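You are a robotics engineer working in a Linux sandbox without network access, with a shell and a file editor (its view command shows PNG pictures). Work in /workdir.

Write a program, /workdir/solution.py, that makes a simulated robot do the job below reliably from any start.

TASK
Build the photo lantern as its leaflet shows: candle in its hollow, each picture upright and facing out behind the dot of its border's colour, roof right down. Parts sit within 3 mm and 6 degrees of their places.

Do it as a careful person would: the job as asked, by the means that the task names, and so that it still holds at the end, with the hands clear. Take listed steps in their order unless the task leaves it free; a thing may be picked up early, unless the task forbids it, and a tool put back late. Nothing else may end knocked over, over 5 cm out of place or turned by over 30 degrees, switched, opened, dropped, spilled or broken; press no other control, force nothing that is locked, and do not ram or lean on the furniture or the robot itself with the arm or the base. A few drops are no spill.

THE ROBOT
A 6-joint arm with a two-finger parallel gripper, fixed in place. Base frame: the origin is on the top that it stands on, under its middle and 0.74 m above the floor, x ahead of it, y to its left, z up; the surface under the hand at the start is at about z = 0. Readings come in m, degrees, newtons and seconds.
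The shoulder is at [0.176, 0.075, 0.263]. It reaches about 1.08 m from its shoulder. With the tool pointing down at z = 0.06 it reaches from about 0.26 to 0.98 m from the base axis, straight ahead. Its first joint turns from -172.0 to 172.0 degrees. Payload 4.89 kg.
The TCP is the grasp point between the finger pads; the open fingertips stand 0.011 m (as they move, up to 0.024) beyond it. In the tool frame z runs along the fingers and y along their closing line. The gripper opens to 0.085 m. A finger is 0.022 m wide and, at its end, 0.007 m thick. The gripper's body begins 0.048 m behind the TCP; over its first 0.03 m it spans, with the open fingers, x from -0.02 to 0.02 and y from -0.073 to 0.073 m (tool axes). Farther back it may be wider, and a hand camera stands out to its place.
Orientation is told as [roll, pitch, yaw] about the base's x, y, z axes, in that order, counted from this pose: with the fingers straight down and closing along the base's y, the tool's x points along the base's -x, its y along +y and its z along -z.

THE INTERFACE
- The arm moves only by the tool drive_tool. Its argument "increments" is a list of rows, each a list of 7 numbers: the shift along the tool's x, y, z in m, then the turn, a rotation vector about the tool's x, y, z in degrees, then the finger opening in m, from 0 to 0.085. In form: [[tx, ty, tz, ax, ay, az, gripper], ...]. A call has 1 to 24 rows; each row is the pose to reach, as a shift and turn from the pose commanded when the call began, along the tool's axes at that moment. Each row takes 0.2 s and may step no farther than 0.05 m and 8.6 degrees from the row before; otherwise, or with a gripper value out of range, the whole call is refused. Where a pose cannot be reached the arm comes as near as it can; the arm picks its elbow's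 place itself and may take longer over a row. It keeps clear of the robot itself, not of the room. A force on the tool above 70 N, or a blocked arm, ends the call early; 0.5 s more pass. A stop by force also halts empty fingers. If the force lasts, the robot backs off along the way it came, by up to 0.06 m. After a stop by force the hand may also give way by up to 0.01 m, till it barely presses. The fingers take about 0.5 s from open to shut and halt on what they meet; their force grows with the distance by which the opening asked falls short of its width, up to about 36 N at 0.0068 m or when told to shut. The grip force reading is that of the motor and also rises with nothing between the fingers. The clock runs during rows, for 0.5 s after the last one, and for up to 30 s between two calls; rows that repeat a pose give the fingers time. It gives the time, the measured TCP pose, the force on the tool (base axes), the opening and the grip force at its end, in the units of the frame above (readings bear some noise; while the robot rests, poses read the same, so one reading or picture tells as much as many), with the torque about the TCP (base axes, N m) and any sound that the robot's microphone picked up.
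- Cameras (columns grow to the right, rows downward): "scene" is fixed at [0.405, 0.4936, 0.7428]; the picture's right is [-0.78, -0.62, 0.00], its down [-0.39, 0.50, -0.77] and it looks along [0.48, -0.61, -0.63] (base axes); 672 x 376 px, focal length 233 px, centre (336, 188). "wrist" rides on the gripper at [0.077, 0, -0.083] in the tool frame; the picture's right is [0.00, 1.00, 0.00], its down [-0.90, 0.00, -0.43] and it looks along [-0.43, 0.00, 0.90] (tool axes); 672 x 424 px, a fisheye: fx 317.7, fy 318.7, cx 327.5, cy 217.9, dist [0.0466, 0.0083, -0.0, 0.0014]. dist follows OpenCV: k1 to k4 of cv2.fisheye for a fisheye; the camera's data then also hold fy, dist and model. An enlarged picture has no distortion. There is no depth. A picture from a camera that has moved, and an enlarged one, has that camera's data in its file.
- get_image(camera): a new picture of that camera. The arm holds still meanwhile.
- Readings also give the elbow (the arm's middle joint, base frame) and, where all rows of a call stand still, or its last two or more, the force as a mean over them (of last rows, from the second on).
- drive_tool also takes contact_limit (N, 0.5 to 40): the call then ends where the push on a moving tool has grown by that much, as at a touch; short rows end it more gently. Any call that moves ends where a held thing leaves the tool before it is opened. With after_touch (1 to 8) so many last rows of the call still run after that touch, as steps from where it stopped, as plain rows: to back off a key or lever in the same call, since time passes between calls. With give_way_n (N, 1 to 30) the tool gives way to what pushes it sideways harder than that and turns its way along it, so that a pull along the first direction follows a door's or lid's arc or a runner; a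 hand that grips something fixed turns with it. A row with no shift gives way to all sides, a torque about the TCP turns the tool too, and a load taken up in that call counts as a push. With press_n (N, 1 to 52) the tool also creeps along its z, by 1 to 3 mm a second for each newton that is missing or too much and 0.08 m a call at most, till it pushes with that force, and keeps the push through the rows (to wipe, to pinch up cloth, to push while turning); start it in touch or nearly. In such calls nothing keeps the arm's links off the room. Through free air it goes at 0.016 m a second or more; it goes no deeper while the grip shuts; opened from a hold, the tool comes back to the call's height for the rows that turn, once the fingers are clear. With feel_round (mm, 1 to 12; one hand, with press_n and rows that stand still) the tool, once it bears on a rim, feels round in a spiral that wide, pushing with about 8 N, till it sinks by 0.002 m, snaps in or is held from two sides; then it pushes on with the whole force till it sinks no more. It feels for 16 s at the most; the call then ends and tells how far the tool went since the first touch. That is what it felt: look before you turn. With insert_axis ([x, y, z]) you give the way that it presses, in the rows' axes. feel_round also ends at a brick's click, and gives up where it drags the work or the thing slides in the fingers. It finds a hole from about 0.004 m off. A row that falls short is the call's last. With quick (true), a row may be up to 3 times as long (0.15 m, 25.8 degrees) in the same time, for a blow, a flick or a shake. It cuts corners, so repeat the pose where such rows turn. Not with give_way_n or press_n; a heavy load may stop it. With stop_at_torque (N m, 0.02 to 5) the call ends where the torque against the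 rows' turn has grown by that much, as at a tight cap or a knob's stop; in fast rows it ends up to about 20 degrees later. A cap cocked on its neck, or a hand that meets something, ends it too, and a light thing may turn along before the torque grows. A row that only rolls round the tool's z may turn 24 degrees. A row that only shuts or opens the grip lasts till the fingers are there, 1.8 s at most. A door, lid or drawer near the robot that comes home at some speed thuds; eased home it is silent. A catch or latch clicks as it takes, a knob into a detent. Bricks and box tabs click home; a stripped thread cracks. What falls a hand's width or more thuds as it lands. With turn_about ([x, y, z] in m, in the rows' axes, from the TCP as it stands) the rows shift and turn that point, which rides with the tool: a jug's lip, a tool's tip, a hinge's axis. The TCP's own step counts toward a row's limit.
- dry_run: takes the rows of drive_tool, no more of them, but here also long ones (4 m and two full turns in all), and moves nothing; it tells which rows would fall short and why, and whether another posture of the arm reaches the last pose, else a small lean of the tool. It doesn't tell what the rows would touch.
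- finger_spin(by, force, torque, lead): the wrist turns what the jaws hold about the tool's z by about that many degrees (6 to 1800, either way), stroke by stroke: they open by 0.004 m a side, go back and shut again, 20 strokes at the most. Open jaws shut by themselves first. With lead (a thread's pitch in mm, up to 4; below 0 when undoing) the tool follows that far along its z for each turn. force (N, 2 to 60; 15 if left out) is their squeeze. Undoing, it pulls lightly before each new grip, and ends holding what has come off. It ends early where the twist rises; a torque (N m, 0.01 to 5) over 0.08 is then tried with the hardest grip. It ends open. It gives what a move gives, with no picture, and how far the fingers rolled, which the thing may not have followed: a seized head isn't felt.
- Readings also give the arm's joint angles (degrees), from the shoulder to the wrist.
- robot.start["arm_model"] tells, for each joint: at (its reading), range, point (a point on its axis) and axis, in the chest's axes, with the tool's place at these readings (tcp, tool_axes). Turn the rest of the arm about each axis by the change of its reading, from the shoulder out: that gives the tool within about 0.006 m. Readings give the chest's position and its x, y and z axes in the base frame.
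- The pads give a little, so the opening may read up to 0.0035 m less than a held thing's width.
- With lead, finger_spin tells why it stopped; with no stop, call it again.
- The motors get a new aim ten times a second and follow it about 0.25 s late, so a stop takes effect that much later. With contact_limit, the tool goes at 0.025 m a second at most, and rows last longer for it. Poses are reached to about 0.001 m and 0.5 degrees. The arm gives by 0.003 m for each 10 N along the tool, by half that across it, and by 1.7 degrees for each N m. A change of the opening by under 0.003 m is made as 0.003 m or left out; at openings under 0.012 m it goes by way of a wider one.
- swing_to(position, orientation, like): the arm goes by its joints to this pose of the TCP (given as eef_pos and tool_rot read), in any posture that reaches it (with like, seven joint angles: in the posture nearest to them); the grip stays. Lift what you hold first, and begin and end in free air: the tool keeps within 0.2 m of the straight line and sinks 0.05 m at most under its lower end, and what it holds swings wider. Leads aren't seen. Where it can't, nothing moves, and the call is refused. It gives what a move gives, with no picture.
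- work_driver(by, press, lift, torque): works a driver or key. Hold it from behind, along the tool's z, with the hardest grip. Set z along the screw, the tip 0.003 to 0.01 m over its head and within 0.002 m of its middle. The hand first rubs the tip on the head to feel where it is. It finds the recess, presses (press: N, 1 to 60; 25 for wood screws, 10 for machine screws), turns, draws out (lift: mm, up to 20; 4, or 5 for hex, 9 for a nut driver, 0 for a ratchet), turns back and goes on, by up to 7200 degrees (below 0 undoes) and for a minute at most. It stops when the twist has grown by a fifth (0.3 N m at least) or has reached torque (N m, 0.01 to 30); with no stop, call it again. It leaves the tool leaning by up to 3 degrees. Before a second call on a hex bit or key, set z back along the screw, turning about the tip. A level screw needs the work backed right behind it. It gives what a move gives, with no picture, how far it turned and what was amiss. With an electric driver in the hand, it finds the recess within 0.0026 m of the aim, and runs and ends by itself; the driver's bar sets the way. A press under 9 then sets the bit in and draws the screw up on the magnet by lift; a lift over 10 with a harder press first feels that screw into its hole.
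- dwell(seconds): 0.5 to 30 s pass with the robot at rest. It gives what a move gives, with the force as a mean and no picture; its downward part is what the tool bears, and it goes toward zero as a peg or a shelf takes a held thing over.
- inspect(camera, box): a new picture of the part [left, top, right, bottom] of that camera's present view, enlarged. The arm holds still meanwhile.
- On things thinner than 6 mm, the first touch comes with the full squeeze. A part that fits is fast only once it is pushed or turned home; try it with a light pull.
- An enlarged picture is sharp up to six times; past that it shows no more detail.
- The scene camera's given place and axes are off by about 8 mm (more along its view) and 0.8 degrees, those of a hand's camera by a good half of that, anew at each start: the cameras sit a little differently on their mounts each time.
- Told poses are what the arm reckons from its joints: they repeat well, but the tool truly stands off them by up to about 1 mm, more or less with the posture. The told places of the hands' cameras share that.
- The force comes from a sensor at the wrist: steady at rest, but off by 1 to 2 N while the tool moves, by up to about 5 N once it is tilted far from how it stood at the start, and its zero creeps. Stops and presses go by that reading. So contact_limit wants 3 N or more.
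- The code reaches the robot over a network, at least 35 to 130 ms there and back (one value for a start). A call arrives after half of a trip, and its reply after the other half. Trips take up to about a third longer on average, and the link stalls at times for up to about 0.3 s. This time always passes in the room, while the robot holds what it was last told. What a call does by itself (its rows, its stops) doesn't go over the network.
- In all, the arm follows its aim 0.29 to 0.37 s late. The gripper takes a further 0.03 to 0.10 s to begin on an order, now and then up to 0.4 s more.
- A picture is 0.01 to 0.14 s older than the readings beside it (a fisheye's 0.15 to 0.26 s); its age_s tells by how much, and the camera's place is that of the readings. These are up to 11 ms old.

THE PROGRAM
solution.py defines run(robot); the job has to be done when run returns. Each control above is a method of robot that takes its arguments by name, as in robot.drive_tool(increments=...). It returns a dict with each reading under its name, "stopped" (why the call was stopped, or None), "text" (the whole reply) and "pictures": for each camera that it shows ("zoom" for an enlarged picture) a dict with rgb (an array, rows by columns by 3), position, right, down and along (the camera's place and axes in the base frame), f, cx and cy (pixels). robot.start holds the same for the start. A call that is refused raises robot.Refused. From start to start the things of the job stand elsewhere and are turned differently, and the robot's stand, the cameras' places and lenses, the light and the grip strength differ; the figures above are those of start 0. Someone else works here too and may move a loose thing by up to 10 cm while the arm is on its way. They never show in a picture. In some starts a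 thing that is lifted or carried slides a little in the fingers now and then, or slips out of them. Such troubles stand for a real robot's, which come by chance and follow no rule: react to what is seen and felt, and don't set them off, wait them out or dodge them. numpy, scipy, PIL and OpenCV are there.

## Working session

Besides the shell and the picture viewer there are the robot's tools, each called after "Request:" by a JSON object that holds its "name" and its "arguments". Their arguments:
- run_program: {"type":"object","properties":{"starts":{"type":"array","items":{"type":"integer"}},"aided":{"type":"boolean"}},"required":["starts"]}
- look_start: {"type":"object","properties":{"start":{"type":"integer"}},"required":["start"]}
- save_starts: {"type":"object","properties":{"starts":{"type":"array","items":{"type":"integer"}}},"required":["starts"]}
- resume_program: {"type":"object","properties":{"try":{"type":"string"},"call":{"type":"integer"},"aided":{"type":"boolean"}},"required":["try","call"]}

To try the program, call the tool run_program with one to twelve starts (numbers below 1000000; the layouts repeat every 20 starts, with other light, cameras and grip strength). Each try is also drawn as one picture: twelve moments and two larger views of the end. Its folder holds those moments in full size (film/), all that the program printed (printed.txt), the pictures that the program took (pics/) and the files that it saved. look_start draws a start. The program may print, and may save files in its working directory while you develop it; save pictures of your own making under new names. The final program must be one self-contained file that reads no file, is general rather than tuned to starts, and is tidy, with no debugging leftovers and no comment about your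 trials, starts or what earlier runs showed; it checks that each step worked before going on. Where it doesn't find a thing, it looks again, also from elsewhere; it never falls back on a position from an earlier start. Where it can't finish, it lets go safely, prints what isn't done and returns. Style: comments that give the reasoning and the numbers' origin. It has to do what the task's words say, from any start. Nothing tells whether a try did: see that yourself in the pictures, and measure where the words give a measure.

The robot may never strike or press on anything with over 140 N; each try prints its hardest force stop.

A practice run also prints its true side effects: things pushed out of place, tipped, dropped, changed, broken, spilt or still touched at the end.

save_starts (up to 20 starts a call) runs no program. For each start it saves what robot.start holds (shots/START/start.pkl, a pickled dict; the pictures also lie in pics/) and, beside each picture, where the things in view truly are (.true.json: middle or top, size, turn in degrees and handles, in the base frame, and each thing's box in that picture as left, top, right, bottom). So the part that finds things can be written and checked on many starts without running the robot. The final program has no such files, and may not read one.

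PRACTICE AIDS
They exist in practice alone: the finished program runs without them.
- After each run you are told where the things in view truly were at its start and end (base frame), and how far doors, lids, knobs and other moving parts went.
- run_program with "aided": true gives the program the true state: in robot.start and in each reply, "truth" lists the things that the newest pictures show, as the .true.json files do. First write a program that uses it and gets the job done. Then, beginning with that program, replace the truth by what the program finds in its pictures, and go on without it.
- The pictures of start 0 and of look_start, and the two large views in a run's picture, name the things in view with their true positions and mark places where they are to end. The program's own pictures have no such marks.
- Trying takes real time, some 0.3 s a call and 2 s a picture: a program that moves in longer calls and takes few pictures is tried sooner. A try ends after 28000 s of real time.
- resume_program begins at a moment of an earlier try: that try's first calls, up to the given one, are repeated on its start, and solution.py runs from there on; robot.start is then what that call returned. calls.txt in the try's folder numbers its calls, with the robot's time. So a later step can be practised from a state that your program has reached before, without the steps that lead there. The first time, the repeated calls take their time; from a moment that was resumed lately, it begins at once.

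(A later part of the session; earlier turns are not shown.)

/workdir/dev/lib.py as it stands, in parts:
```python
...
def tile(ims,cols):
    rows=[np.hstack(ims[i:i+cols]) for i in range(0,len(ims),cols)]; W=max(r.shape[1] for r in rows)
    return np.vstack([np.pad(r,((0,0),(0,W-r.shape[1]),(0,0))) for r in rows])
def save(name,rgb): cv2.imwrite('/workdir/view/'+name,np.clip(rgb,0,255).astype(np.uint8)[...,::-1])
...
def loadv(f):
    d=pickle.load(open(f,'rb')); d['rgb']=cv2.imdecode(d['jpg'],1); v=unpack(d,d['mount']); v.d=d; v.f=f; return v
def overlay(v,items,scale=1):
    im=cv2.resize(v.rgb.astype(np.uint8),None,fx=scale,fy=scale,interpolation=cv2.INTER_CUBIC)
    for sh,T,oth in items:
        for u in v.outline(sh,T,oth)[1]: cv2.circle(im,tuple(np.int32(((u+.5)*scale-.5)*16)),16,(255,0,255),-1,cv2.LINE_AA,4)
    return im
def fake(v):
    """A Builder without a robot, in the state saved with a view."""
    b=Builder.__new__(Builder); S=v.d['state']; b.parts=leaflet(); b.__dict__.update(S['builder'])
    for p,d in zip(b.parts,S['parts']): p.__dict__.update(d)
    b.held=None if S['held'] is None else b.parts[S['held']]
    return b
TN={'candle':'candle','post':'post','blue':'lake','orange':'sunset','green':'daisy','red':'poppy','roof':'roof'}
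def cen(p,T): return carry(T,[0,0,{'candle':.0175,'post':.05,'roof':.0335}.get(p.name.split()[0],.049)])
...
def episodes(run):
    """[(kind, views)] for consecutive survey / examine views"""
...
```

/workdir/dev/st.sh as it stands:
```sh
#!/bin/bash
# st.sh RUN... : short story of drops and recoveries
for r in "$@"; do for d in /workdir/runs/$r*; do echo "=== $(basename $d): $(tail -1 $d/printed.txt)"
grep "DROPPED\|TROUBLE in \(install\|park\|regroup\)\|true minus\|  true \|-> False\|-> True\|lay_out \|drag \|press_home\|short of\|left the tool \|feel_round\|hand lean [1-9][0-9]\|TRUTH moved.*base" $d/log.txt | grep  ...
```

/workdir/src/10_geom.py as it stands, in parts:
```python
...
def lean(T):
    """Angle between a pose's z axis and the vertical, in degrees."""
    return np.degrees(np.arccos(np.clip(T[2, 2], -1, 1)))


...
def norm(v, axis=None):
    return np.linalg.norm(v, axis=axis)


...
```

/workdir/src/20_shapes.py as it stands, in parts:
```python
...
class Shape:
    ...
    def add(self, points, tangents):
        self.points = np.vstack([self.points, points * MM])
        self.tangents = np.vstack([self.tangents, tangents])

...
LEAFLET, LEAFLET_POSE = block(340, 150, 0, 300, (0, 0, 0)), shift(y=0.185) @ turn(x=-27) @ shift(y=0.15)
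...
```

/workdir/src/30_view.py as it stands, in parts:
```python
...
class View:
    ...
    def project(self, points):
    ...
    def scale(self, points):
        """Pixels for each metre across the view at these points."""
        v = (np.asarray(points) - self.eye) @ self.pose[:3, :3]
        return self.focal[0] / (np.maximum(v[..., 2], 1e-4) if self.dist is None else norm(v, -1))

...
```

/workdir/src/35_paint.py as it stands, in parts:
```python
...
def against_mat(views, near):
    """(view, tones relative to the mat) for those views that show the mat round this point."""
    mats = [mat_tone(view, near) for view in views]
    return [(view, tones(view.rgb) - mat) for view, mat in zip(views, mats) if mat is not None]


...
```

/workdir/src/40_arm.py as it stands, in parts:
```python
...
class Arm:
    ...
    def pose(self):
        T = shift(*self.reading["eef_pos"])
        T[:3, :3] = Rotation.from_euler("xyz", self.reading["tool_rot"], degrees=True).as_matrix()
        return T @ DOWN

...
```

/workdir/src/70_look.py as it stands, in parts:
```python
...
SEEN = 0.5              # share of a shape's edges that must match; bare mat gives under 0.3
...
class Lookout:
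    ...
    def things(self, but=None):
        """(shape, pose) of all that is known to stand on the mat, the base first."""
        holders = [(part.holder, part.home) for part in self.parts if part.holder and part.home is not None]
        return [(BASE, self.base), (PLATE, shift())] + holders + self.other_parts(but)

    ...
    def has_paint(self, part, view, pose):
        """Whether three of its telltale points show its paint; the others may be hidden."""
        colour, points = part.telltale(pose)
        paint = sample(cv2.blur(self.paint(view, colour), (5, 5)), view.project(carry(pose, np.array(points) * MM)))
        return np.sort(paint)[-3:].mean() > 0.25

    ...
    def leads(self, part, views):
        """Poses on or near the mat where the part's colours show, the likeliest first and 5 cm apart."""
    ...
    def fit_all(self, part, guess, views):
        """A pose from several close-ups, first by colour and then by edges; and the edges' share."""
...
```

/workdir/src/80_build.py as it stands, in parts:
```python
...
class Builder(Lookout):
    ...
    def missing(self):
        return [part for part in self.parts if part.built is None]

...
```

Request:
{"name": "run_program", "arguments": {"starts": [130,131,132,133,134,135], "aided": true}}

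```text
start 130: the program ran to its end; ended at 175 s after 146 calls; force stops 0; side effects: none; picture: runs/043_start130/film.png
truly, at the start (base frame, m): plaster lantern base middle [0.419, -0.279, 0.022], turned 10.0 degrees; battery candle middle [0.582, -0.225, 0.027], turned 180.0 degrees; grooved post middle [0.783, -0.331, 0.073], turned 180.0 degrees; grooved post middle [0.729, -0.331, 0.073], turned 180.0 degrees; grooved post middle [0.675, -0.331, 0.073], turned 180.0 degrees; grooved post middle [0.621, -0.331, 0.073], turned 180.0 degrees; lake pane middle [0.142, -0.368, 0.058], turned 180.0 degrees; sunset pane middle [0.262, -0.368, 0.058], turned 180.0 degrees; daisy pane middle [0.262, -0.253, 0.058], turned 180.0 degrees; poppy pane middle [0.142, -0.253, 0.058], turned 180.0 degrees; lantern roof middle [0.702, -0.206, 0.043], turned 180.0 degrees; photo lantern leaflet middle [0.437, -0.572, 0.133], turned 179.0 degrees; photo lantern project board middle [0.447, -0.285, 0.013], turned 180.0 degrees
truly, at the end (base frame, m): plaster lantern base middle [0.419, -0.279, 0.022], turned 10.0 degrees; battery candle middle [0.419, -0.278, 0.047], turned 144.0 degrees; grooved post middle [0.783, -0.331, 0.073], turned 180.0 degrees; grooved post middle [0.729, -0.331, 0.073], turned 180.0 degrees; grooved post middle [0.675, -0.331, 0.073], turned 180.0 degrees; grooved post middle [0.621, -0.331, 0.073], turned 180.0 degrees; lake pane middle [0.142, -0.368, 0.058], turned 180.0 degrees; sunset pane middle [0.262, -0.368, 0.058], turned 180.0 degrees; daisy pane middle [0.262, -0.253, 0.058], turned 180.0 degrees; poppy pane middle [0.142, -0.253, 0.058], turned 180.0 degrees; lantern roof middle [0.702, -0.206,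 0.043], turned 180.0 degrees; photo lantern project board middle [0.447, -0.285, 0.013], turned 180.0 degrees; photo lantern leaflet middle [0.437, -0.572, 0.133], turned 179.0 degrees
the arm didn't get there (the held thing left the tool)
the candle isn't in the fingers
the arm didn't get there (the held thing left the tool)
the candle isn't in the fingers
ALL DONE
VERDICT BAD [(np.float64(318.1485344929314), 10.0, 0, 'roof'), (np.float64(318.4891512519495), 10.0, 0, 'post'), (np.float64(264.6580229007256), 10.0, 0, 'post'), (np.float64(210.91324924303578), 10.0, 0, 'post'), (np.float64(157.343345352731), 10.0, 0, 'post'), (np.float64(300.1496086693229), 10.0, 2, 'lake'), (np.float64(145.74100177087468), 100.0, 2, 'sunset'), (np.float64(199.0200923733232), 80.0, 2, 'daisy'), (np.float64(292.5362263778019), 170.0, 2, 'poppy')] worst 318.5 mm 170 deg

start 131: the program ran to its end; ended at 252 s after 222 calls; force stops 0; side effects: none; picture: runs/043_start131/film.png
truly, at the start (base frame, m): plaster lantern base middle [0.454, -0.07, 0.022], turned 43.0 degrees; battery candle middle [0.497, 0.115, 0.027], turned -87.0 degrees; grooved post middle [0.728, 0.19, 0.073], turned -135.0 degrees; grooved post middle [0.69, 0.152, 0.073], turned -135.0 degrees; grooved post middle [0.651, 0.114, 0.073], turned -135.0 degrees; grooved post middle [0.613, 0.076, 0.073], turned -135.0 degrees; lake pane middle [0.299, -0.288, 0.058], turned -135.0 degrees; sunset pane middle [0.384, -0.204, 0.058], turned -135.0 degrees; daisy pane middle [0.304, -0.122, 0.058], turned -135.0 degrees; poppy pane middle [0.218, -0.206, 0.058], turned -135.0 degrees; lantern roof middle [0.612, 0.202, 0.043], turned -45.0 degrees; photo lantern project board middle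 [0.458, -0.014, 0.013], turned -135.0 degrees; cardboard base middle [0.819, 0.322, 0.005], turned 52.0 degrees
truly, at the end (base frame, m): plaster lantern base middle [0.454, -0.07, 0.022], turned 43.0 degrees; battery candle middle [0.454, -0.071, 0.047], turned -83.0 degrees; grooved post middle [0.728, 0.19, 0.073], turned -135.0 degrees; grooved post middle [0.69, 0.152, 0.073], turned -135.0 degrees; grooved post middle [0.651, 0.114, 0.073], turned -135.0 degrees; grooved post middle [0.613, 0.076, 0.073], turned -135.0 degrees; lake pane middle [0.299, -0.288, 0.058], turned -135.0 degrees; sunset pane middle [0.384, -0.204, 0.058], turned -135.0 degrees; daisy pane middle [0.304, -0.122, 0.058], turned -135.0 degrees; poppy pane middle [0.218, -0.206, 0.058], turned -135.0 degrees; lantern roof middle [0.612, 0.202, 0.043], turned -45.0 degrees; photo lantern project board middle [0.458, -0.014, 0.013], turned -135.0 degrees; photo lantern leaflet middle [0.645, -0.23, 0.133], turned -135.0 degrees
the arm didn't get there (the held thing left the tool)
the candle isn't in the fingers
the arm didn't get there (the held thing left the tool)
the candle isn't in the fingers
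the arm didn't get there (the held thing left the tool)
the candle isn't in the fingers
ALL DONE
VERDICT BAD [(np.float64(338.7454649142921), 2.0, 0, 'roof'), (np.float64(339.9123534532085), 2.0, 0, 'post'), (np.float64(286.8641464804263), 2.0, 0, 'post'), (np.float64(233.29512954434475), 2.0, 0, 'post'), (np.float64(180.38745013107493), 2.0, 0, 'post'), (np.float64(279.5049711390897), 2.0, 2, 'lake'), (np.float64(117.15543884541884), 88.0, 2, 'sunset'), (np.float64(197.7204025822577), 92.0, 2, 'daisy'), (np.float64(285.28407029549226), 178.0, 2, 'poppy')] worst 339.9 mm 178 deg

start 132: the program ran to its end; ended at 173 s after 146 calls; force stops 0; side effects: none; picture: runs/043_start132/film.png
truly, at the start (base frame, m): plaster lantern base middle [0.399, -0.423, 0.022], turned -71.0 degrees; battery candle middle [0.468, -0.262, 0.027], turned 157.0 degrees; grooved post middle [0.789, -0.368, 0.073], turned -179.0 degrees; grooved post middle [0.735, -0.368, 0.073], turned -179.0 degrees; grooved post middle [0.681, -0.369, 0.073], turned -179.0 degrees; grooved post middle [0.627, -0.37, 0.073], turned -179.0 degrees; lake pane middle [0.149, -0.416, 0.058], turned -179.0 degrees; sunset pane middle [0.269, -0.414, 0.058], turned -179.0 degrees; daisy pane middle [0.267, -0.299, 0.058], turned -179.0 degrees; poppy pane middle [0.147, -0.301, 0.058], turned -179.0 degrees; lantern roof middle [0.706, -0.244, 0.043], turned -179.0 degrees; photo lantern project board middle [0.452, -0.328, 0.013], turned -179.0 degrees
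truly, at the end (base frame, m): plaster lantern base middle [0.399, -0.423, 0.022], turned -71.0 degrees; battery candle middle [0.398, -0.423, 0.047], turned 117.0 degrees; grooved post middle [0.789, -0.368, 0.073], turned -179.0 degrees; grooved post middle [0.735, -0.368, 0.073], turned -179.0 degrees; grooved post middle [0.681, -0.369, 0.073], turned -179.0 degrees; grooved post middle [0.627, -0.37, 0.073], turned -179.0 degrees; lake pane middle [0.149, -0.416, 0.058], turned -179.0 degrees; sunset pane middle [0.269, -0.414, 0.058], turned -179.0 degrees; daisy pane middle [0.267, -0.299, 0.058], turned -179.0 degrees; poppy pane middle [0.147, -0.301, 0.058], turned -179.0 degrees; lantern roof middle [0.706, -0.244, 0.043], turned -179.0 degrees; photo lantern leaflet middle [0.444, -0.619, 0.133], turned -180.0 degrees; photo lantern project board middle [0.452, -0.328, 0.013], turned -179.0 degrees
the arm didn't get there (the held thing left the tool)
the candle isn't in the fingers
the arm didn't get there (the held thing left the tool)
the candle isn't in the fingers
ALL DONE
VERDICT BAD [(np.float64(376.9489222693174), 18.0, 0, 'roof'), (np.float64(348.6242617421563), 18.0, 0, 'post'), (np.float64(296.3544677394073), 18.0, 0, 'post'), (np.float64(244.51271784768187), 18.0, 0, 'post'), (np.float64(193.85811262212545), 18.0, 0, 'post'), (np.float64(289.05545029542407), 72.0, 2, 'lake'), (np.float64(123.24900737618162), 18.0, 2, 'sunset'), (np.float64(218.84593663354315), 162.0, 2, 'daisy'), (np.float64(254.5189397734865), 108.0, 2, 'poppy')] worst 376.9 mm 162 deg

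start 133: the program ran to its end; ended at 1050 s after 922 calls; force stops 0; side effects: lantern candle on the floor; picture: runs/043_start133/film.png
truly, at the start (base frame, m): plaster lantern base middle [0.44, -0.312, 0.022], turned -101.0 degrees; battery candle middle [0.587, -0.26, 0.027], turned -179.0 degrees; grooved post middle [0.79, -0.36, 0.073], turned -179.0 degrees; grooved post middle [0.736, -0.361, 0.073], turned -179.0 degrees; grooved post middle [0.682, -0.363, 0.073], turned -179.0 degrees; grooved post middle [0.628, -0.364, 0.073], turned -179.0 degrees; lake pane middle [0.15, -0.415, 0.058], turned -179.0 degrees; sunset pane middle [0.27, -0.412, 0.058], turned -179.0 degrees; daisy pane middle [0.267, -0.297, 0.058], turned -179.0 degrees; poppy pane middle [0.148, -0.3, 0.058], turned -179.0 degrees; lantern roof middle [0.706, -0.237, 0.043], turned -179.0 degrees; photo lantern project board middle [0.453, -0.324, 0.013], turned -179.0 degrees; photo lantern leaflet middle [0.342, -0.623, 0.133], turned -180.0 degrees
truly, at the end (base frame, m): plaster lantern base middle [0.44, -0.312, 0.022], turned -101.0 degrees; grooved post middle [0.79, -0.36, 0.073], turned -179.0 degrees; grooved post middle [0.736, -0.361, 0.073], turned -179.0 degrees; grooved post middle [0.682, -0.363, 0.073], turned -179.0 degrees; grooved post middle [0.628, -0.364, 0.073], turned -179.0 degrees; lake pane middle [0.15, -0.415, 0.058], turned -179.0 degrees; sunset pane middle [0.27, -0.412, 0.058], turned -179.0 degrees; daisy pane middle [0.267, -0.297, 0.058], turned -179.0 degrees; poppy pane middle [0.147, -0.3, 0.058], turned -179.0 degrees; lantern roof middle [0.706, -0.237, 0.043], turned -179.0 degrees; photo lantern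 leaflet middle [0.342, -0.623, 0.133], turned -180.0 degrees; photo lantern project board middle [0.453, -0.324, 0.013], turned -179.0 degrees
the arm didn't get there (the held thing left the tool)
the candle isn't in the fingers
the candle is nowhere to be seen
the arm didn't get there (the held thing left the tool)
the candle isn't in the fingers
the arm didn't get there (the held thing left the tool)
the candle isn't in the fingers
the arm didn't get there (the held thing left the tool)
the candle isn't in the fingers
the arm didn't get there (the held thing left the tool)
the candle isn't in the fingers
the candle is nowhere to be seen
the candle can't be got at
the candle is nowhere to be seen
the candle can't be got at
the candle is nowhere to be seen
GAVE UP
VERDICT BAD [(np.float64(903.3214765519526), 0, 0, 'candle'), (np.float64(303.6140477645921), 12.0, 0, 'roof'), (np.float64(313.6184446666288), 12.0, 0, 'post'), (np.float64(262.10249633050336), 12.0, 0, 'post'), (np.float64(210.74918806330047), 12.0, 0, 'post'), (np.float64(156.91003775253404), 12.0, 0, 'post'), (np.float64(343.7826123207558), 102.0, 2, 'lake'), (np.float64(227.20919832766964), 12.0, 2, 'sunset'), (np.float64(175.97487355905616), 168.0, 2, 'daisy'), (np.float64(255.10092548719862), 78.0, 2, 'poppy')] worst 903.3 mm 168 deg

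start 134: the program ran to its end; ended at 341 s after 306 calls; force stops 0; side effects: none; picture: runs/043_start134/film.png
truly, at the start (base frame, m): plaster lantern base middle [0.317, -0.502, 0.022], turned -100.0 degrees; battery candle middle [0.213, -0.371, 0.027], turned -89.0 degrees; grooved post middle [0.315, -0.169, 0.073], turned -89.0 degrees; grooved post middle [0.316, -0.223, 0.073], turned -89.0 degrees; grooved post middle [0.317, -0.277, 0.073], turned -89.0 degrees; grooved post middle [0.318, -0.33, 0.073], turned -89.0 degrees; lake pane middle [0.364, -0.809, 0.058], turned -89.0 degrees; sunset pane middle [0.362, -0.689, 0.058], turned -89.0 degrees; daisy pane middle [0.247, -0.691, 0.058], turned -89.0 degrees; poppy pane middle [0.249, -0.811, 0.058], turned -89.0 degrees; lantern roof middle [0.213, -0.269, 0.043], turned 19.0 degrees; photo lantern leaflet middle [0.567, -0.531, 0.133], turned -91.0 degrees; photo lantern project board middle [0.276, -0.505, 0.013], turned -89.0 degrees
truly, at the end (base frame, m): plaster lantern base middle [0.317, -0.502, 0.022], turned -100.0 degrees; battery candle middle [0.247, -0.405, 0.022], turned -160.0 degrees; grooved post middle [0.315, -0.169, 0.073], turned -89.0 degrees; grooved post middle [0.316, -0.223, 0.073], turned -89.0 degrees; grooved post middle [0.317, -0.277, 0.073], turned -89.0 degrees; grooved post middle [0.318, -0.33, 0.073], turned -89.0 degrees; lake pane middle [0.364, -0.809, 0.058], turned -89.0 degrees; sunset pane middle [0.362, -0.689, 0.058], turned -89.0 degrees; daisy pane middle [0.247, -0.691, 0.058], turned -89.0 degrees; poppy pane middle [0.249, -0.811, 0.058], turned -89.0 degrees; lantern roof middle [0.213, -0.269, 0.043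], turned 19.0 degrees; photo lantern leaflet middle [0.567, -0.531, 0.133], turned -91.0 degrees; photo lantern project board middle [0.276, -0.505, 0.013], turned -89.0 degrees
the arm didn't get there (the held thing left the tool)
the candle isn't in the fingers
the candle is nowhere to be seen
the candle is nowhere to be seen
the candle is nowhere to be seen
GAVE UP
VERDICT BAD [(np.float64(122.14372681394657), 0, 136, 'candle'), (np.float64(284.43890380888473), 29.0, 0, 'roof'), (np.float64(288.5237398805383), 11.0, 0, 'post'), (np.float64(235.08375286525867), 11.0, 0, 'post'), (np.float64(181.98020015313622), 11.0, 0, 'post'), (np.float64(130.58920001241555), 11.0, 0, 'post'), (np.float64(301.2744987634604), 169.0, 2, 'lake'), (np.float64(231.03590748076724), 101.0, 2, 'sunset'), (np.float64(164.421035696533), 79.0, 2, 'daisy'), (np.float64(318.3021030020695), 11.0, 2, 'poppy')] worst 318.3 mm 169 deg

start 135: the program ran to its end; ended at 452 s after 380 calls; force stops 0; side effects: none; picture: runs/043_start135/film.png
truly, at the start (base frame, m): plaster lantern base middle [0.403, -0.33, 0.022], turned 54.0 degrees; battery candle middle [0.583, -0.267, 0.027], turned -180.0 degrees; grooved post middle [0.784, -0.372, 0.073], turned -180.0 degrees; grooved post middle [0.73, -0.372, 0.073], turned -180.0 degrees; grooved post middle [0.676, -0.372, 0.073], turned -180.0 degrees; grooved post middle [0.622, -0.372, 0.073], turned -180.0 degrees; lake pane middle [0.143, -0.411, 0.058], turned -180.0 degrees; sunset pane middle [0.263, -0.411, 0.058], turned -180.0 degrees; daisy pane middle [0.263, -0.296, 0.058], turned -180.0 degrees; poppy pane middle [0.143, -0.296, 0.058], turned -180.0 degrees; lantern roof middle [0.707, -0.274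, 0.043], turned -116.0 degrees
truly, at the end (base frame, m): plaster lantern base middle [0.403, -0.33, 0.022], turned 54.0 degrees; battery candle middle [0.403, -0.33, 0.047], turned 121.0 degrees; grooved post middle [0.784, -0.372, 0.073], turned -180.0 degrees; grooved post middle [0.73, -0.372, 0.073], turned -180.0 degrees; grooved post middle [0.676, -0.372, 0.073], turned -180.0 degrees; grooved post middle [0.622, -0.372, 0.073], turned -180.0 degrees; lake pane middle [0.143, -0.411, 0.058], turned -180.0 degrees; sunset pane middle [0.263, -0.411, 0.058], turned -180.0 degrees; daisy pane middle [0.263, -0.296, 0.058], turned -180.0 degrees; poppy pane middle [0.143, -0.296, 0.058], turned -180.0 degrees; lantern roof middle [0.707, -0.274, 0.043], turned -116.0 degrees; photo lantern project board middle [0.448, -0.327, 0.013], turned -180.0 degrees; photo lantern leaflet middle [0.51, -0.618, 0.133], turned 179.0 degrees
the arm didn't get there (the held thing left the tool)
the candle isn't in the fingers
the arm didn't get there (the held thing left the tool)
the candle isn't in the fingers
the arm didn't get there (the held thing left the tool)
the candle isn't in the fingers
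the candle can't be got at
the arm didn't get there (the held thing left the tool)
the candle isn't in the fingers
ALL DONE
VERDICT BAD [(np.float64(333.6952052397517), 10.0, 0, 'roof'), (np.float64(329.2989616973824), 36.0, 0, 'post'), (np.float64(276.1159029838329), 36.0, 0, 'post'), (np.float64(223.32527305744128), 36.0, 0, 'post'), (np.float64(171.29028954317263), 36.0, 0, 'post'), (np.float64(251.8298928877513), 54.0, 2, 'lake'), (np.float64(128.88512346572284), 144.0, 2, 'sunset'), (np.float64(165.57375577360025), 36.0, 2, 'daisy'), (np.float64(299.0958531461685), 126.0, 2, 'poppy')] worst 333.7 mm 144 deg
```

```bash
cd /workdir && sed -i 's/^    globals().get(.experiment.,_run)(robot); _verdict()/    globals().get("experiment",_run)(robot); _st["b"].missing() or "only" in globals().get("_DROP",()) or _verdict()/; s/'"'"'BAD %s'"'"'%bad/'"'"'BAD %s'"'"'%[(o[3],round(float(o[0]),1),o[1],o[2]) for o in bad]/' dev/debug.py && dev/st.sh 043_start133 043_start134 043_start135 043_start131| cut -c1-110; grep -h " grip " runs/043*/log.txt | sed 's/.*lean/lean/' | tr '\n' ';'
```

```text
=== 043_start133: VERDICT BAD [(np.float64(903.3214765519526), 0, 0, 'candle'), (np.float64(303.6140477645921)
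 95.6 ## DROPPED candle at [ 476.37 -298.53 300.02]
 140.9 -> False None
 140.9 true [([0.625, -0.298, 0.028], 90)]
 157.0 -> False None
 157.0 true [([0.625, -0.298, 0.028], 90)]
 173.2 -> False None
 173.2 true [([0.625, -0.298, 0.028], 90)]
 173.2 !! the candle is nowhere to be seen at [ 428.5 -431.7 300.1]
 222.7 -> True ('centre', ([ 625.1 , -298.19, 26.33]), 'lean 90.9'
 222.7 true minus belief [-0.1 0.19 1.67] yaw -33.0 tilt 90
 222.7 lay_out candle 
 222.7 drag candle 
 245.8 drive drag {'press_n': 5} left [ 0.62 2.56 -10.01 -0.4 0. -0.1 ] F [5.0, 0.4, 5.5] w 0.0 []
 279.0 -> True ('centre', ([ 624.91, -298.34, 26.66]), 'lean 91.4'
 279.0 true minus belief [0.09 0.34 1.34] yaw -33.0 tilt 90
 279.0 lay_out candle 
 279.0 drag candle 
 301.6 drive drag {'press_n': 5} left [ 0.5 1.62 -10.8 -0.3 0.1 0. ] F [3.3, 0.6, 3.9] w 0.0 []
 335.1 -> True ('centre', ([ 624.73, -298.89, 27.62]), 'lean 91.2'
 335.1 true minus belief [0.27 0.89 0.38] yaw -33.0 tilt 90
 335.1 lay_out candle 
 406.8 -> True ('centre', ([ 583.4 , -212.03, 27.77]), 'lean 0.6'
 406.8 true minus belief [-0.4 0.03 -0.77] yaw -141.0 tilt 0
 434.9 ## DROPPED candle at [ 439.89 -311.88 300. ]
 480.6 -> True ('centre', ([ 481.72, -217.16, 27.21]), 'lean 0.7'
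 480.6 true minus belief [ 0.28 0.16 -0.21] yaw 14.0 tilt 0
 512.7 ## DROPPED candle at [ 472.57 -239.74 300.54]
 560.0 -> True ('centre', ([ 474.93, -234.53, 27.34]), 'lean 0.5'
 560.0 true minus belief [ 0.07 -0.47 -0.34] yaw -22.0 tilt 0
 585.9 ## DROPPED candle at [ 475.4 -234.7 300. ]
 634.1 -> True ('centre', ([ 482. , -231.6, 26.9]), 'lean 0.8'
 634.1 true minus belief [ 0. -0.4 0.1] yaw -16.0 tilt 0
 666.6 ## DROPPED candle at [ 472.81 -250.35 300.46]
 713.7 -> False None
 713.7 true [([0.281, 0.135, -0.722], 0)]
 729.6 -> False None
 729.6 true [([0.281, 0.135, -0.722], 0)]
 743.5 -> False None
 743.5 true [([0.281, 0.135, -0.722], 0)]
 743.5 !! the candle is nowhere to be seen at [ 467.7 -325.7 300.5]
 792.8 -> False None
 792.8 true [([0.281, 0.135, -0.722], 0)]
 805.9 -> True ('centre', ([ 452.15, -322.66, 12.82]), 'lean 135.7'
 805.9 true minus belief [-171.15 457.66 -734.82] yaw 108.0 tilt 0
 805.9 lay_out candle 
 805.9 drag candle 
 805.9 !! the candle can't be got at at [ 500.9 -387.4 300.4]
 857.7 -> False None
 857.7 true [([0.281, 0.135, -0.722], 0)]
 873.8 -> False None
 873.8 true [([0.281, 0.135, -0.722], 0)]
 888.1 -> False None
 888.1 true [([0.281, 0.135, -0.722], 0)]
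 888.1 !! the candle is nowhere to be seen at [ 467.9 -316.9 300.5]
 937.7 -> False None
 937.7 true [([0.281, 0.135, -0.722], 0)]
 953.1 -> False None
 953.1 true [([0.281, 0.135, -0.722], 0)]
 967.1 -> True ('centre', ([ 443.05, -327.21, 14.01]), 'lean 135.8'
 967.1 true minus belief [-162.05 462.21 -736.01] yaw 108.0 tilt 0
 967.1 lay_out candle 
 967.1 drag candle 
 967.1 !! the candle can't be got at at [ 501.4 -386.6 300.3]
1019.2 -> False None
1019.2 true [([0.281, 0.135, -0.722], 0)]
1034.8 -> False None
1034.8 true [([0.281, 0.135, -0.722], 0)]
1050.0 -> False None
1050.0 true [([0.281, 0.135, -0.722], 0)]
1050.0 !! the candle is nowhere to be seen at [ 440.6 -443.1 299.9]
=== 043_start134: VERDICT BAD [(np.float64(122.14372681394657), 0, 136, 'candle'), (np.float64(284.43890380888
 91.1 ## DROPPED candle at [ 276.06 -449.1 299.84]
 138.9 -> False None
 138.9 true [([0.247, -0.405, 0.022], 136)]
 155.1 -> False None
 155.1 true [([0.247, -0.405, 0.022], 136)]
 170.9 -> False None
 170.9 true [([0.247, -0.405, 0.022], 136)]
 170.9 !! the candle is nowhere to be seen at [ 520.6 -729.4 300.6]
 224.5 -> False None
 224.5 true [([0.247, -0.405, 0.022], 136)]
 240.1 -> False None
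 240.1 true [([0.247, -0.405, 0.022], 136)]
 255.5 -> False None
 255.5 true [([0.247, -0.405, 0.022], 136)]
 255.5 !! the candle is nowhere to be seen at [ 515.9 -730.3 299.8]
 309.6 -> False None
 309.6 true [([0.247, -0.405, 0.022], 136)]
 325.2 -> False None
 325.2 true [([0.247, -0.405, 0.022], 136)]
 340.8 -> False None
 340.8 true [([0.247, -0.405, 0.022], 136)]
 340.8 !! the candle is nowhere to be seen at [ 521. -729.6 299.4]
=== 043_start135: VERDICT BAD [(np.float64(333.6952052397517), 10.0, 0, 'roof'), (np.float64(329.2989616973824
 92.1 ## DROPPED candle at [ 438.58 -316.81 299.96]
 137.8 -> True ('centre', ([ 486.47, -256.17, 20.54]), 'lean 136.7'
 137.8 true minus belief [-0.47 -1.83 1.46] yaw 144.0 tilt 136
 137.8 lay_out candle 
 137.8 -> hand lean 47')
 215.9 -> True ('centre', ([ 546.4 , -240.92, 26.65]), 'lean 0.1'
 215.9 true minus belief [ 0.6 -1.08 0.35] yaw 171.0 tilt 0
 241.8 ## DROPPED candle at [ 547.1 -241. 300. ]
 287.7 -> True ('centre', ([ 547.27, -240.41, 27.1 ]), 'lean 0.2'
 287.7 true minus belief [ 0.73 -1.59 -0.1 ] yaw 176.0 tilt 0
 316.0 ## DROPPED candle at [ 402.37 -329.33 300. ]
 361.6 -> True ('centre', ([ 375.71, -351.13, 24.14]), 'lean 141.5'
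 361.6 true minus belief [ 7.29 12.13 28.86] yaw 130.0 tilt 0
 361.6 lay_out candle 
 361.6 drag candle 
 361.6 !! the candle can't be got at at [ 437.7 -420. 300.1]
 414.3 -> True ('centre', ([ 383.58, -338.16, 52.84]), 'lean 0.2'
 414.3 true minus belief [-0.58 -0.84 0.16] yaw 130.0 tilt 0
 445.2 ## DROPPED candle at [ 403.01 -329.39 115.75]
=== 043_start131: VERDICT BAD [(np.float64(338.7454649142921), 2.0, 0, 'roof'), (np.float64(339.9123534532085)
 99.1 ## DROPPED candle at [453.49 -69.78 300. ]
 143.6 -> True ('centre', ([458.83, -38.08, 52.84]), 'lean 1.3'
 143.6 true minus belief [ 0.17 -0.92 0.16] yaw -102.0 tilt 0
 173.2 ## DROPPED candle at [457.75 -46.65 300.57]
 217.3 -> True ('centre', ([458.53, -43.12, 53.33]), 'lean 0.5'
 217.3 true minus belief [ 0.47 -0.88 -0.33] yaw -119.0 tilt 0
 245.4 ## DROPPED candle at [453.68 -69.35 189.4 ]
lean 0.4 j7 -7.0 load 1.0;lean 0.1 j7 2.9 load 0.9;lean 0.2 j7 -2.3 load 0.7;lean 1.2 j7 -54.5 load 0.6;lean 0.5 j7 4.2 load 0.4;lean 0.2 j7 -19.0 load 0.9;lean 0.2 j7 -3.0 load 0.8;lean 0.2 j7 -9.8 load 0.6;lean 1.2 j7 -96.9 load 0.6;lean 0.5 j7 -5.5 load 1.1;lean 0.5 j7 -133.5 load 0.8;lean 0.2 j7 -136.1 load 0.5;lean 0.7 j7 -134.4 load 0.4;lean 0.4 j7 -27.3 load 1.0;lean 0.4 j7 -10.0 load 0.8;lean 46.9 j7 -66.5 load 0.6;lean 0.1 j7 -10.8 load 0.9;lean 0.2 j7 -10.7 load 0.7;lean 0.5 j7 -3.1 load 0.5;
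```

```bash
cd /workdir && cat > dev/s8.py <<'E'
# leads against the truth, for every seek survey
exec(open('/workdir/dev/lib.py').read())
for r in sys.argv[1:]:
    seen=set()
    for k,fs in episodes(r):
        if k!='survey': continue
        views=[loadv(f) for f in fs]; b=fake(views[0]); p=b.missing()[0] if not (c:=[p for p in b.missing() if p.pose is None]) else c[0]
        T=[t for v in views for t in v.d['truth'] if TN[p.name.split()[0]] in t['name']]
        if not T: continue
        if 'post' in p.name:
            known=[cen(q,pose) for q in b.parts if 'post' in q.name and q is not p for pose in [q.pose if q.built is None else b.base@q.built] if pose is not None]
            T=[t for t in T if all(norm(t['centre']-c)>.012 for c in known)]
            if not T: continue
        t=T[-1]; key=(p.name,*np.round(t['centre'],2))
        if key in seen or t['centre'][2]<0: continue
        seen.add(key)
        for v in views: v.blockers.append((LEAFLET,b.mat@LEAFLET_POSE))
        t0=time.time(); L=list(itertools.islice(b.leads(p,against_mat(views,b.base[:3,3])),5))
        print(r,fs[0][-7:-4],p.name,t['centre'],t['tilt'],'lead misses',[int(norm((cen(p,T)-t['centre'])[:2])*1000) for T in L],'leans',[int(lean(T)) for T in L],'z',[int(cen(p,T)[2]*1000) for T in L],'%.0fs'%(time.time()-t0),flush=True)
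E
python3 dev/s8.py 043_start133 043_start134 043_start135 042_start118 042_start115 042_start110
```

```text
043_start133 021 candle [0.625, -0.298, 0.028] 90 lead misses [3, 126, 247, 185, 459] leans [89, 89, 89, 0, 89] z [28, 28, 28, 52, 54] 5s
043_start133 066 candle [0.583, -0.212, 0.027] 0 lead misses [2, 105, 243, 174, 172] leans [0, 89, 89, 0, 89] z [26, 28, 28, 52, 54] 5s
043_start133 079 candle [0.482, -0.217, 0.027] 0 lead misses [1, 58, 166, 104, 403] leans [0, 89, 89, 0, 0] z [26, 28, 48, 52, 52] 4s
043_start133 092 candle [0.475, -0.235, 0.027] 0 lead misses [1, 47, 380, 84, 144] leans [0, 89, 89, 0, 136] z [26, 28, 54, 52, 40] 5s
043_start133 105 candle [0.482, -0.232, 0.027] 0 lead misses [2, 46, 154, 90, 86] leans [0, 89, 89, 0, 136] z [26, 28, 48, 52, 46] 5s
043_start134 021 candle [0.247, -0.405, 0.022] 136 lead misses [134, 8, 332, 119, 626] leans [89, 136, 89, 0, 89] z [28, 20, 54, 52, 28] 4s
043_start135 021 candle [0.486, -0.258, 0.022] 136 lead misses [6, 58, 286, 89, 109] leans [89, 89, 89, 136, 0] z [28, 28, 54, 40, 51] 5s
043_start135 030 candle [0.547, -0.242, 0.027] 0 lead misses [5, 104, 248, 321, 151] leans [136, 89, 136, 89, 136] z [46, 28, 40, 54, 40] 5s
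043_start135 056 candle [0.383, -0.339, 0.053] 0 lead misses [1, 193, 92, 79, 429] leans [0, 89, 89, 89, 136] z [46, 54, 28, 28, 40] 5s
042_start118 021 candle [0.426, -0.214, 0.022] 136 lead misses [11, 172, 200, 388, 335] leans [136, 89, 0, 89, 0] z [20, 28, 53, 54, 52] 5s
042_start115 023 candle [0.396, -0.332, 0.042] 136 lead misses [200, 6, 66, 62, 69] leans [0, 0, 89, 89, 89] z [46, 53, 28, 28, 28] 4s
042_start110 023 candle [0.411, -0.27, 0.048] 90 lead misses [67, 3, 236, 46, 224] leans [89, 89, 0, 136, 0] z [28, 48, 46, 46, 52] 5s
```

```bash
cd /workdir && cat > dev/s9.py <<'E'
# fit_all on examine episodes; overlays of those asked for
exec(open('/workdir/dev/lib.py').read())
ims=[]; only=sys.argv[1]
for r in sys.argv[2:]:
    seen={}
    for k,fs in episodes(r):
        if k!='examine': continue
        views=[loadv(f) for f in fs]; b=fake(views[0]); p=[p for p in b.missing() if p.pose is None][0]; g=views[0].d['guess']
        if only not in p.name: continue
        T=[t for v in views for t in v.d['truth'] if TN[p.name.split()[0]] in t['name']] or [dict(centre=np.ones(3)*9,tilt=0)]
        t=min(T,key=lambda t:norm(t['centre']-cen(p,g))); near=norm((t['centre']-cen(p,g))[:2])<0.055
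        key=(near,*np.round(t['centre'],2)); seen[key]=seen.get(key,0)+1
        if seen[key]>(3 if near else 1): continue
        t0=time.time(); pose,share=b.fit_all(p,g,views); painted=sum(b.has_paint(p,v,pose) for v in views)
        err=norm(cen(p,pose)-t['centre'])*1000; ok=share>=SEEN and painted>=2
        flag='' if (ok and err<5) or (not near and not ok) else 'MISS' if not ok else 'FALSE'
        print(r,fs[0][-7:-4],'near' if near else 'far ','err %.1f lean %.0f/%s share %.2f paint %d z %.0f'%(err,lean(pose),t['tilt'],share,painted,cen(p,pose)[2]*1000),'%.0fs'%(time.time()-t0),flag,flush=True)
        if flag and len(views)==4 and len(ims)<16:
            for v in views:
                im=overlay(v,[(p.shape,pose,b.things(but=p))],2); x,y=np.int32(v.project(cen(p,pose))*2); h=int(p.size*1.4*v.scale(pose[:3,3])*2)
                ims.append(cv2.resize(np.pad(im,((h,h),(h,h),(0,0)))[max(y,0):max(y,0)+2*h,max(x,0):max(x,0)+2*h],(300,300)))
if ims: save('a.png',tile(ims,4))
E
python3 dev/s9.py candle 043_start133 043_start134 043_start135
```

```text
043_start133 025 near err 19.5 lean 89/90 share 0.67 paint 0 z 27 6s MISS
043_start133 029 far  err 140.5 lean 75/90 share 0.37 paint 0 z 27 5s 
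043_start133 045 near err 1.8 lean 91/90 share 0.70 paint 4 z 26 5s 
043_start133 053 near err 1.4 lean 91/90 share 0.69 paint 4 z 27 6s 
043_start133 070 near err 0.9 lean 1/0 share 0.95 paint 3 z 28 6s 
043_start133 083 near err 0.4 lean 1/0 share 0.97 paint 3 z 27 5s 
043_start133 096 near err 0.6 lean 0/0 share 0.98 paint 3 z 27 5s 
043_start133 109 near err 0.7 lean 1/0 share 0.97 paint 3 z 27 6s 
043_start133 122 far  err 900.7 lean 74/0 share 0.54 paint 0 z 30 5s 
043_start134 025 far  err 105.6 lean 93/136 share 0.50 paint 0 z 29 5s 
043_start134 029 near err 1.8 lean 137/136 share 0.98 paint 1 z 20 6s MISS
043_start134 049 near err 1.5 lean 137/136 share 0.98 paint 1 z 21 6s MISS
043_start134 069 near err 0.8 lean 137/136 share 0.97 paint 1 z 21 6s MISS
043_start135 025 near err 2.4 lean 137/136 share 0.97 paint 3 z 21 6s 
043_start135 034 near err 1.3 lean 0/0 share 0.97 paint 3 z 27 5s 
043_start135 047 near err 1.8 lean 0/0 share 0.97 paint 3 z 27 6s 
043_start135 060 near err 34.7 lean 141/0 share 0.68 paint 3 z 22 5s FALSE
043_start135 072 near err 1.1 lean 1/0 share 1.00 paint 3 z 53 5s 
```

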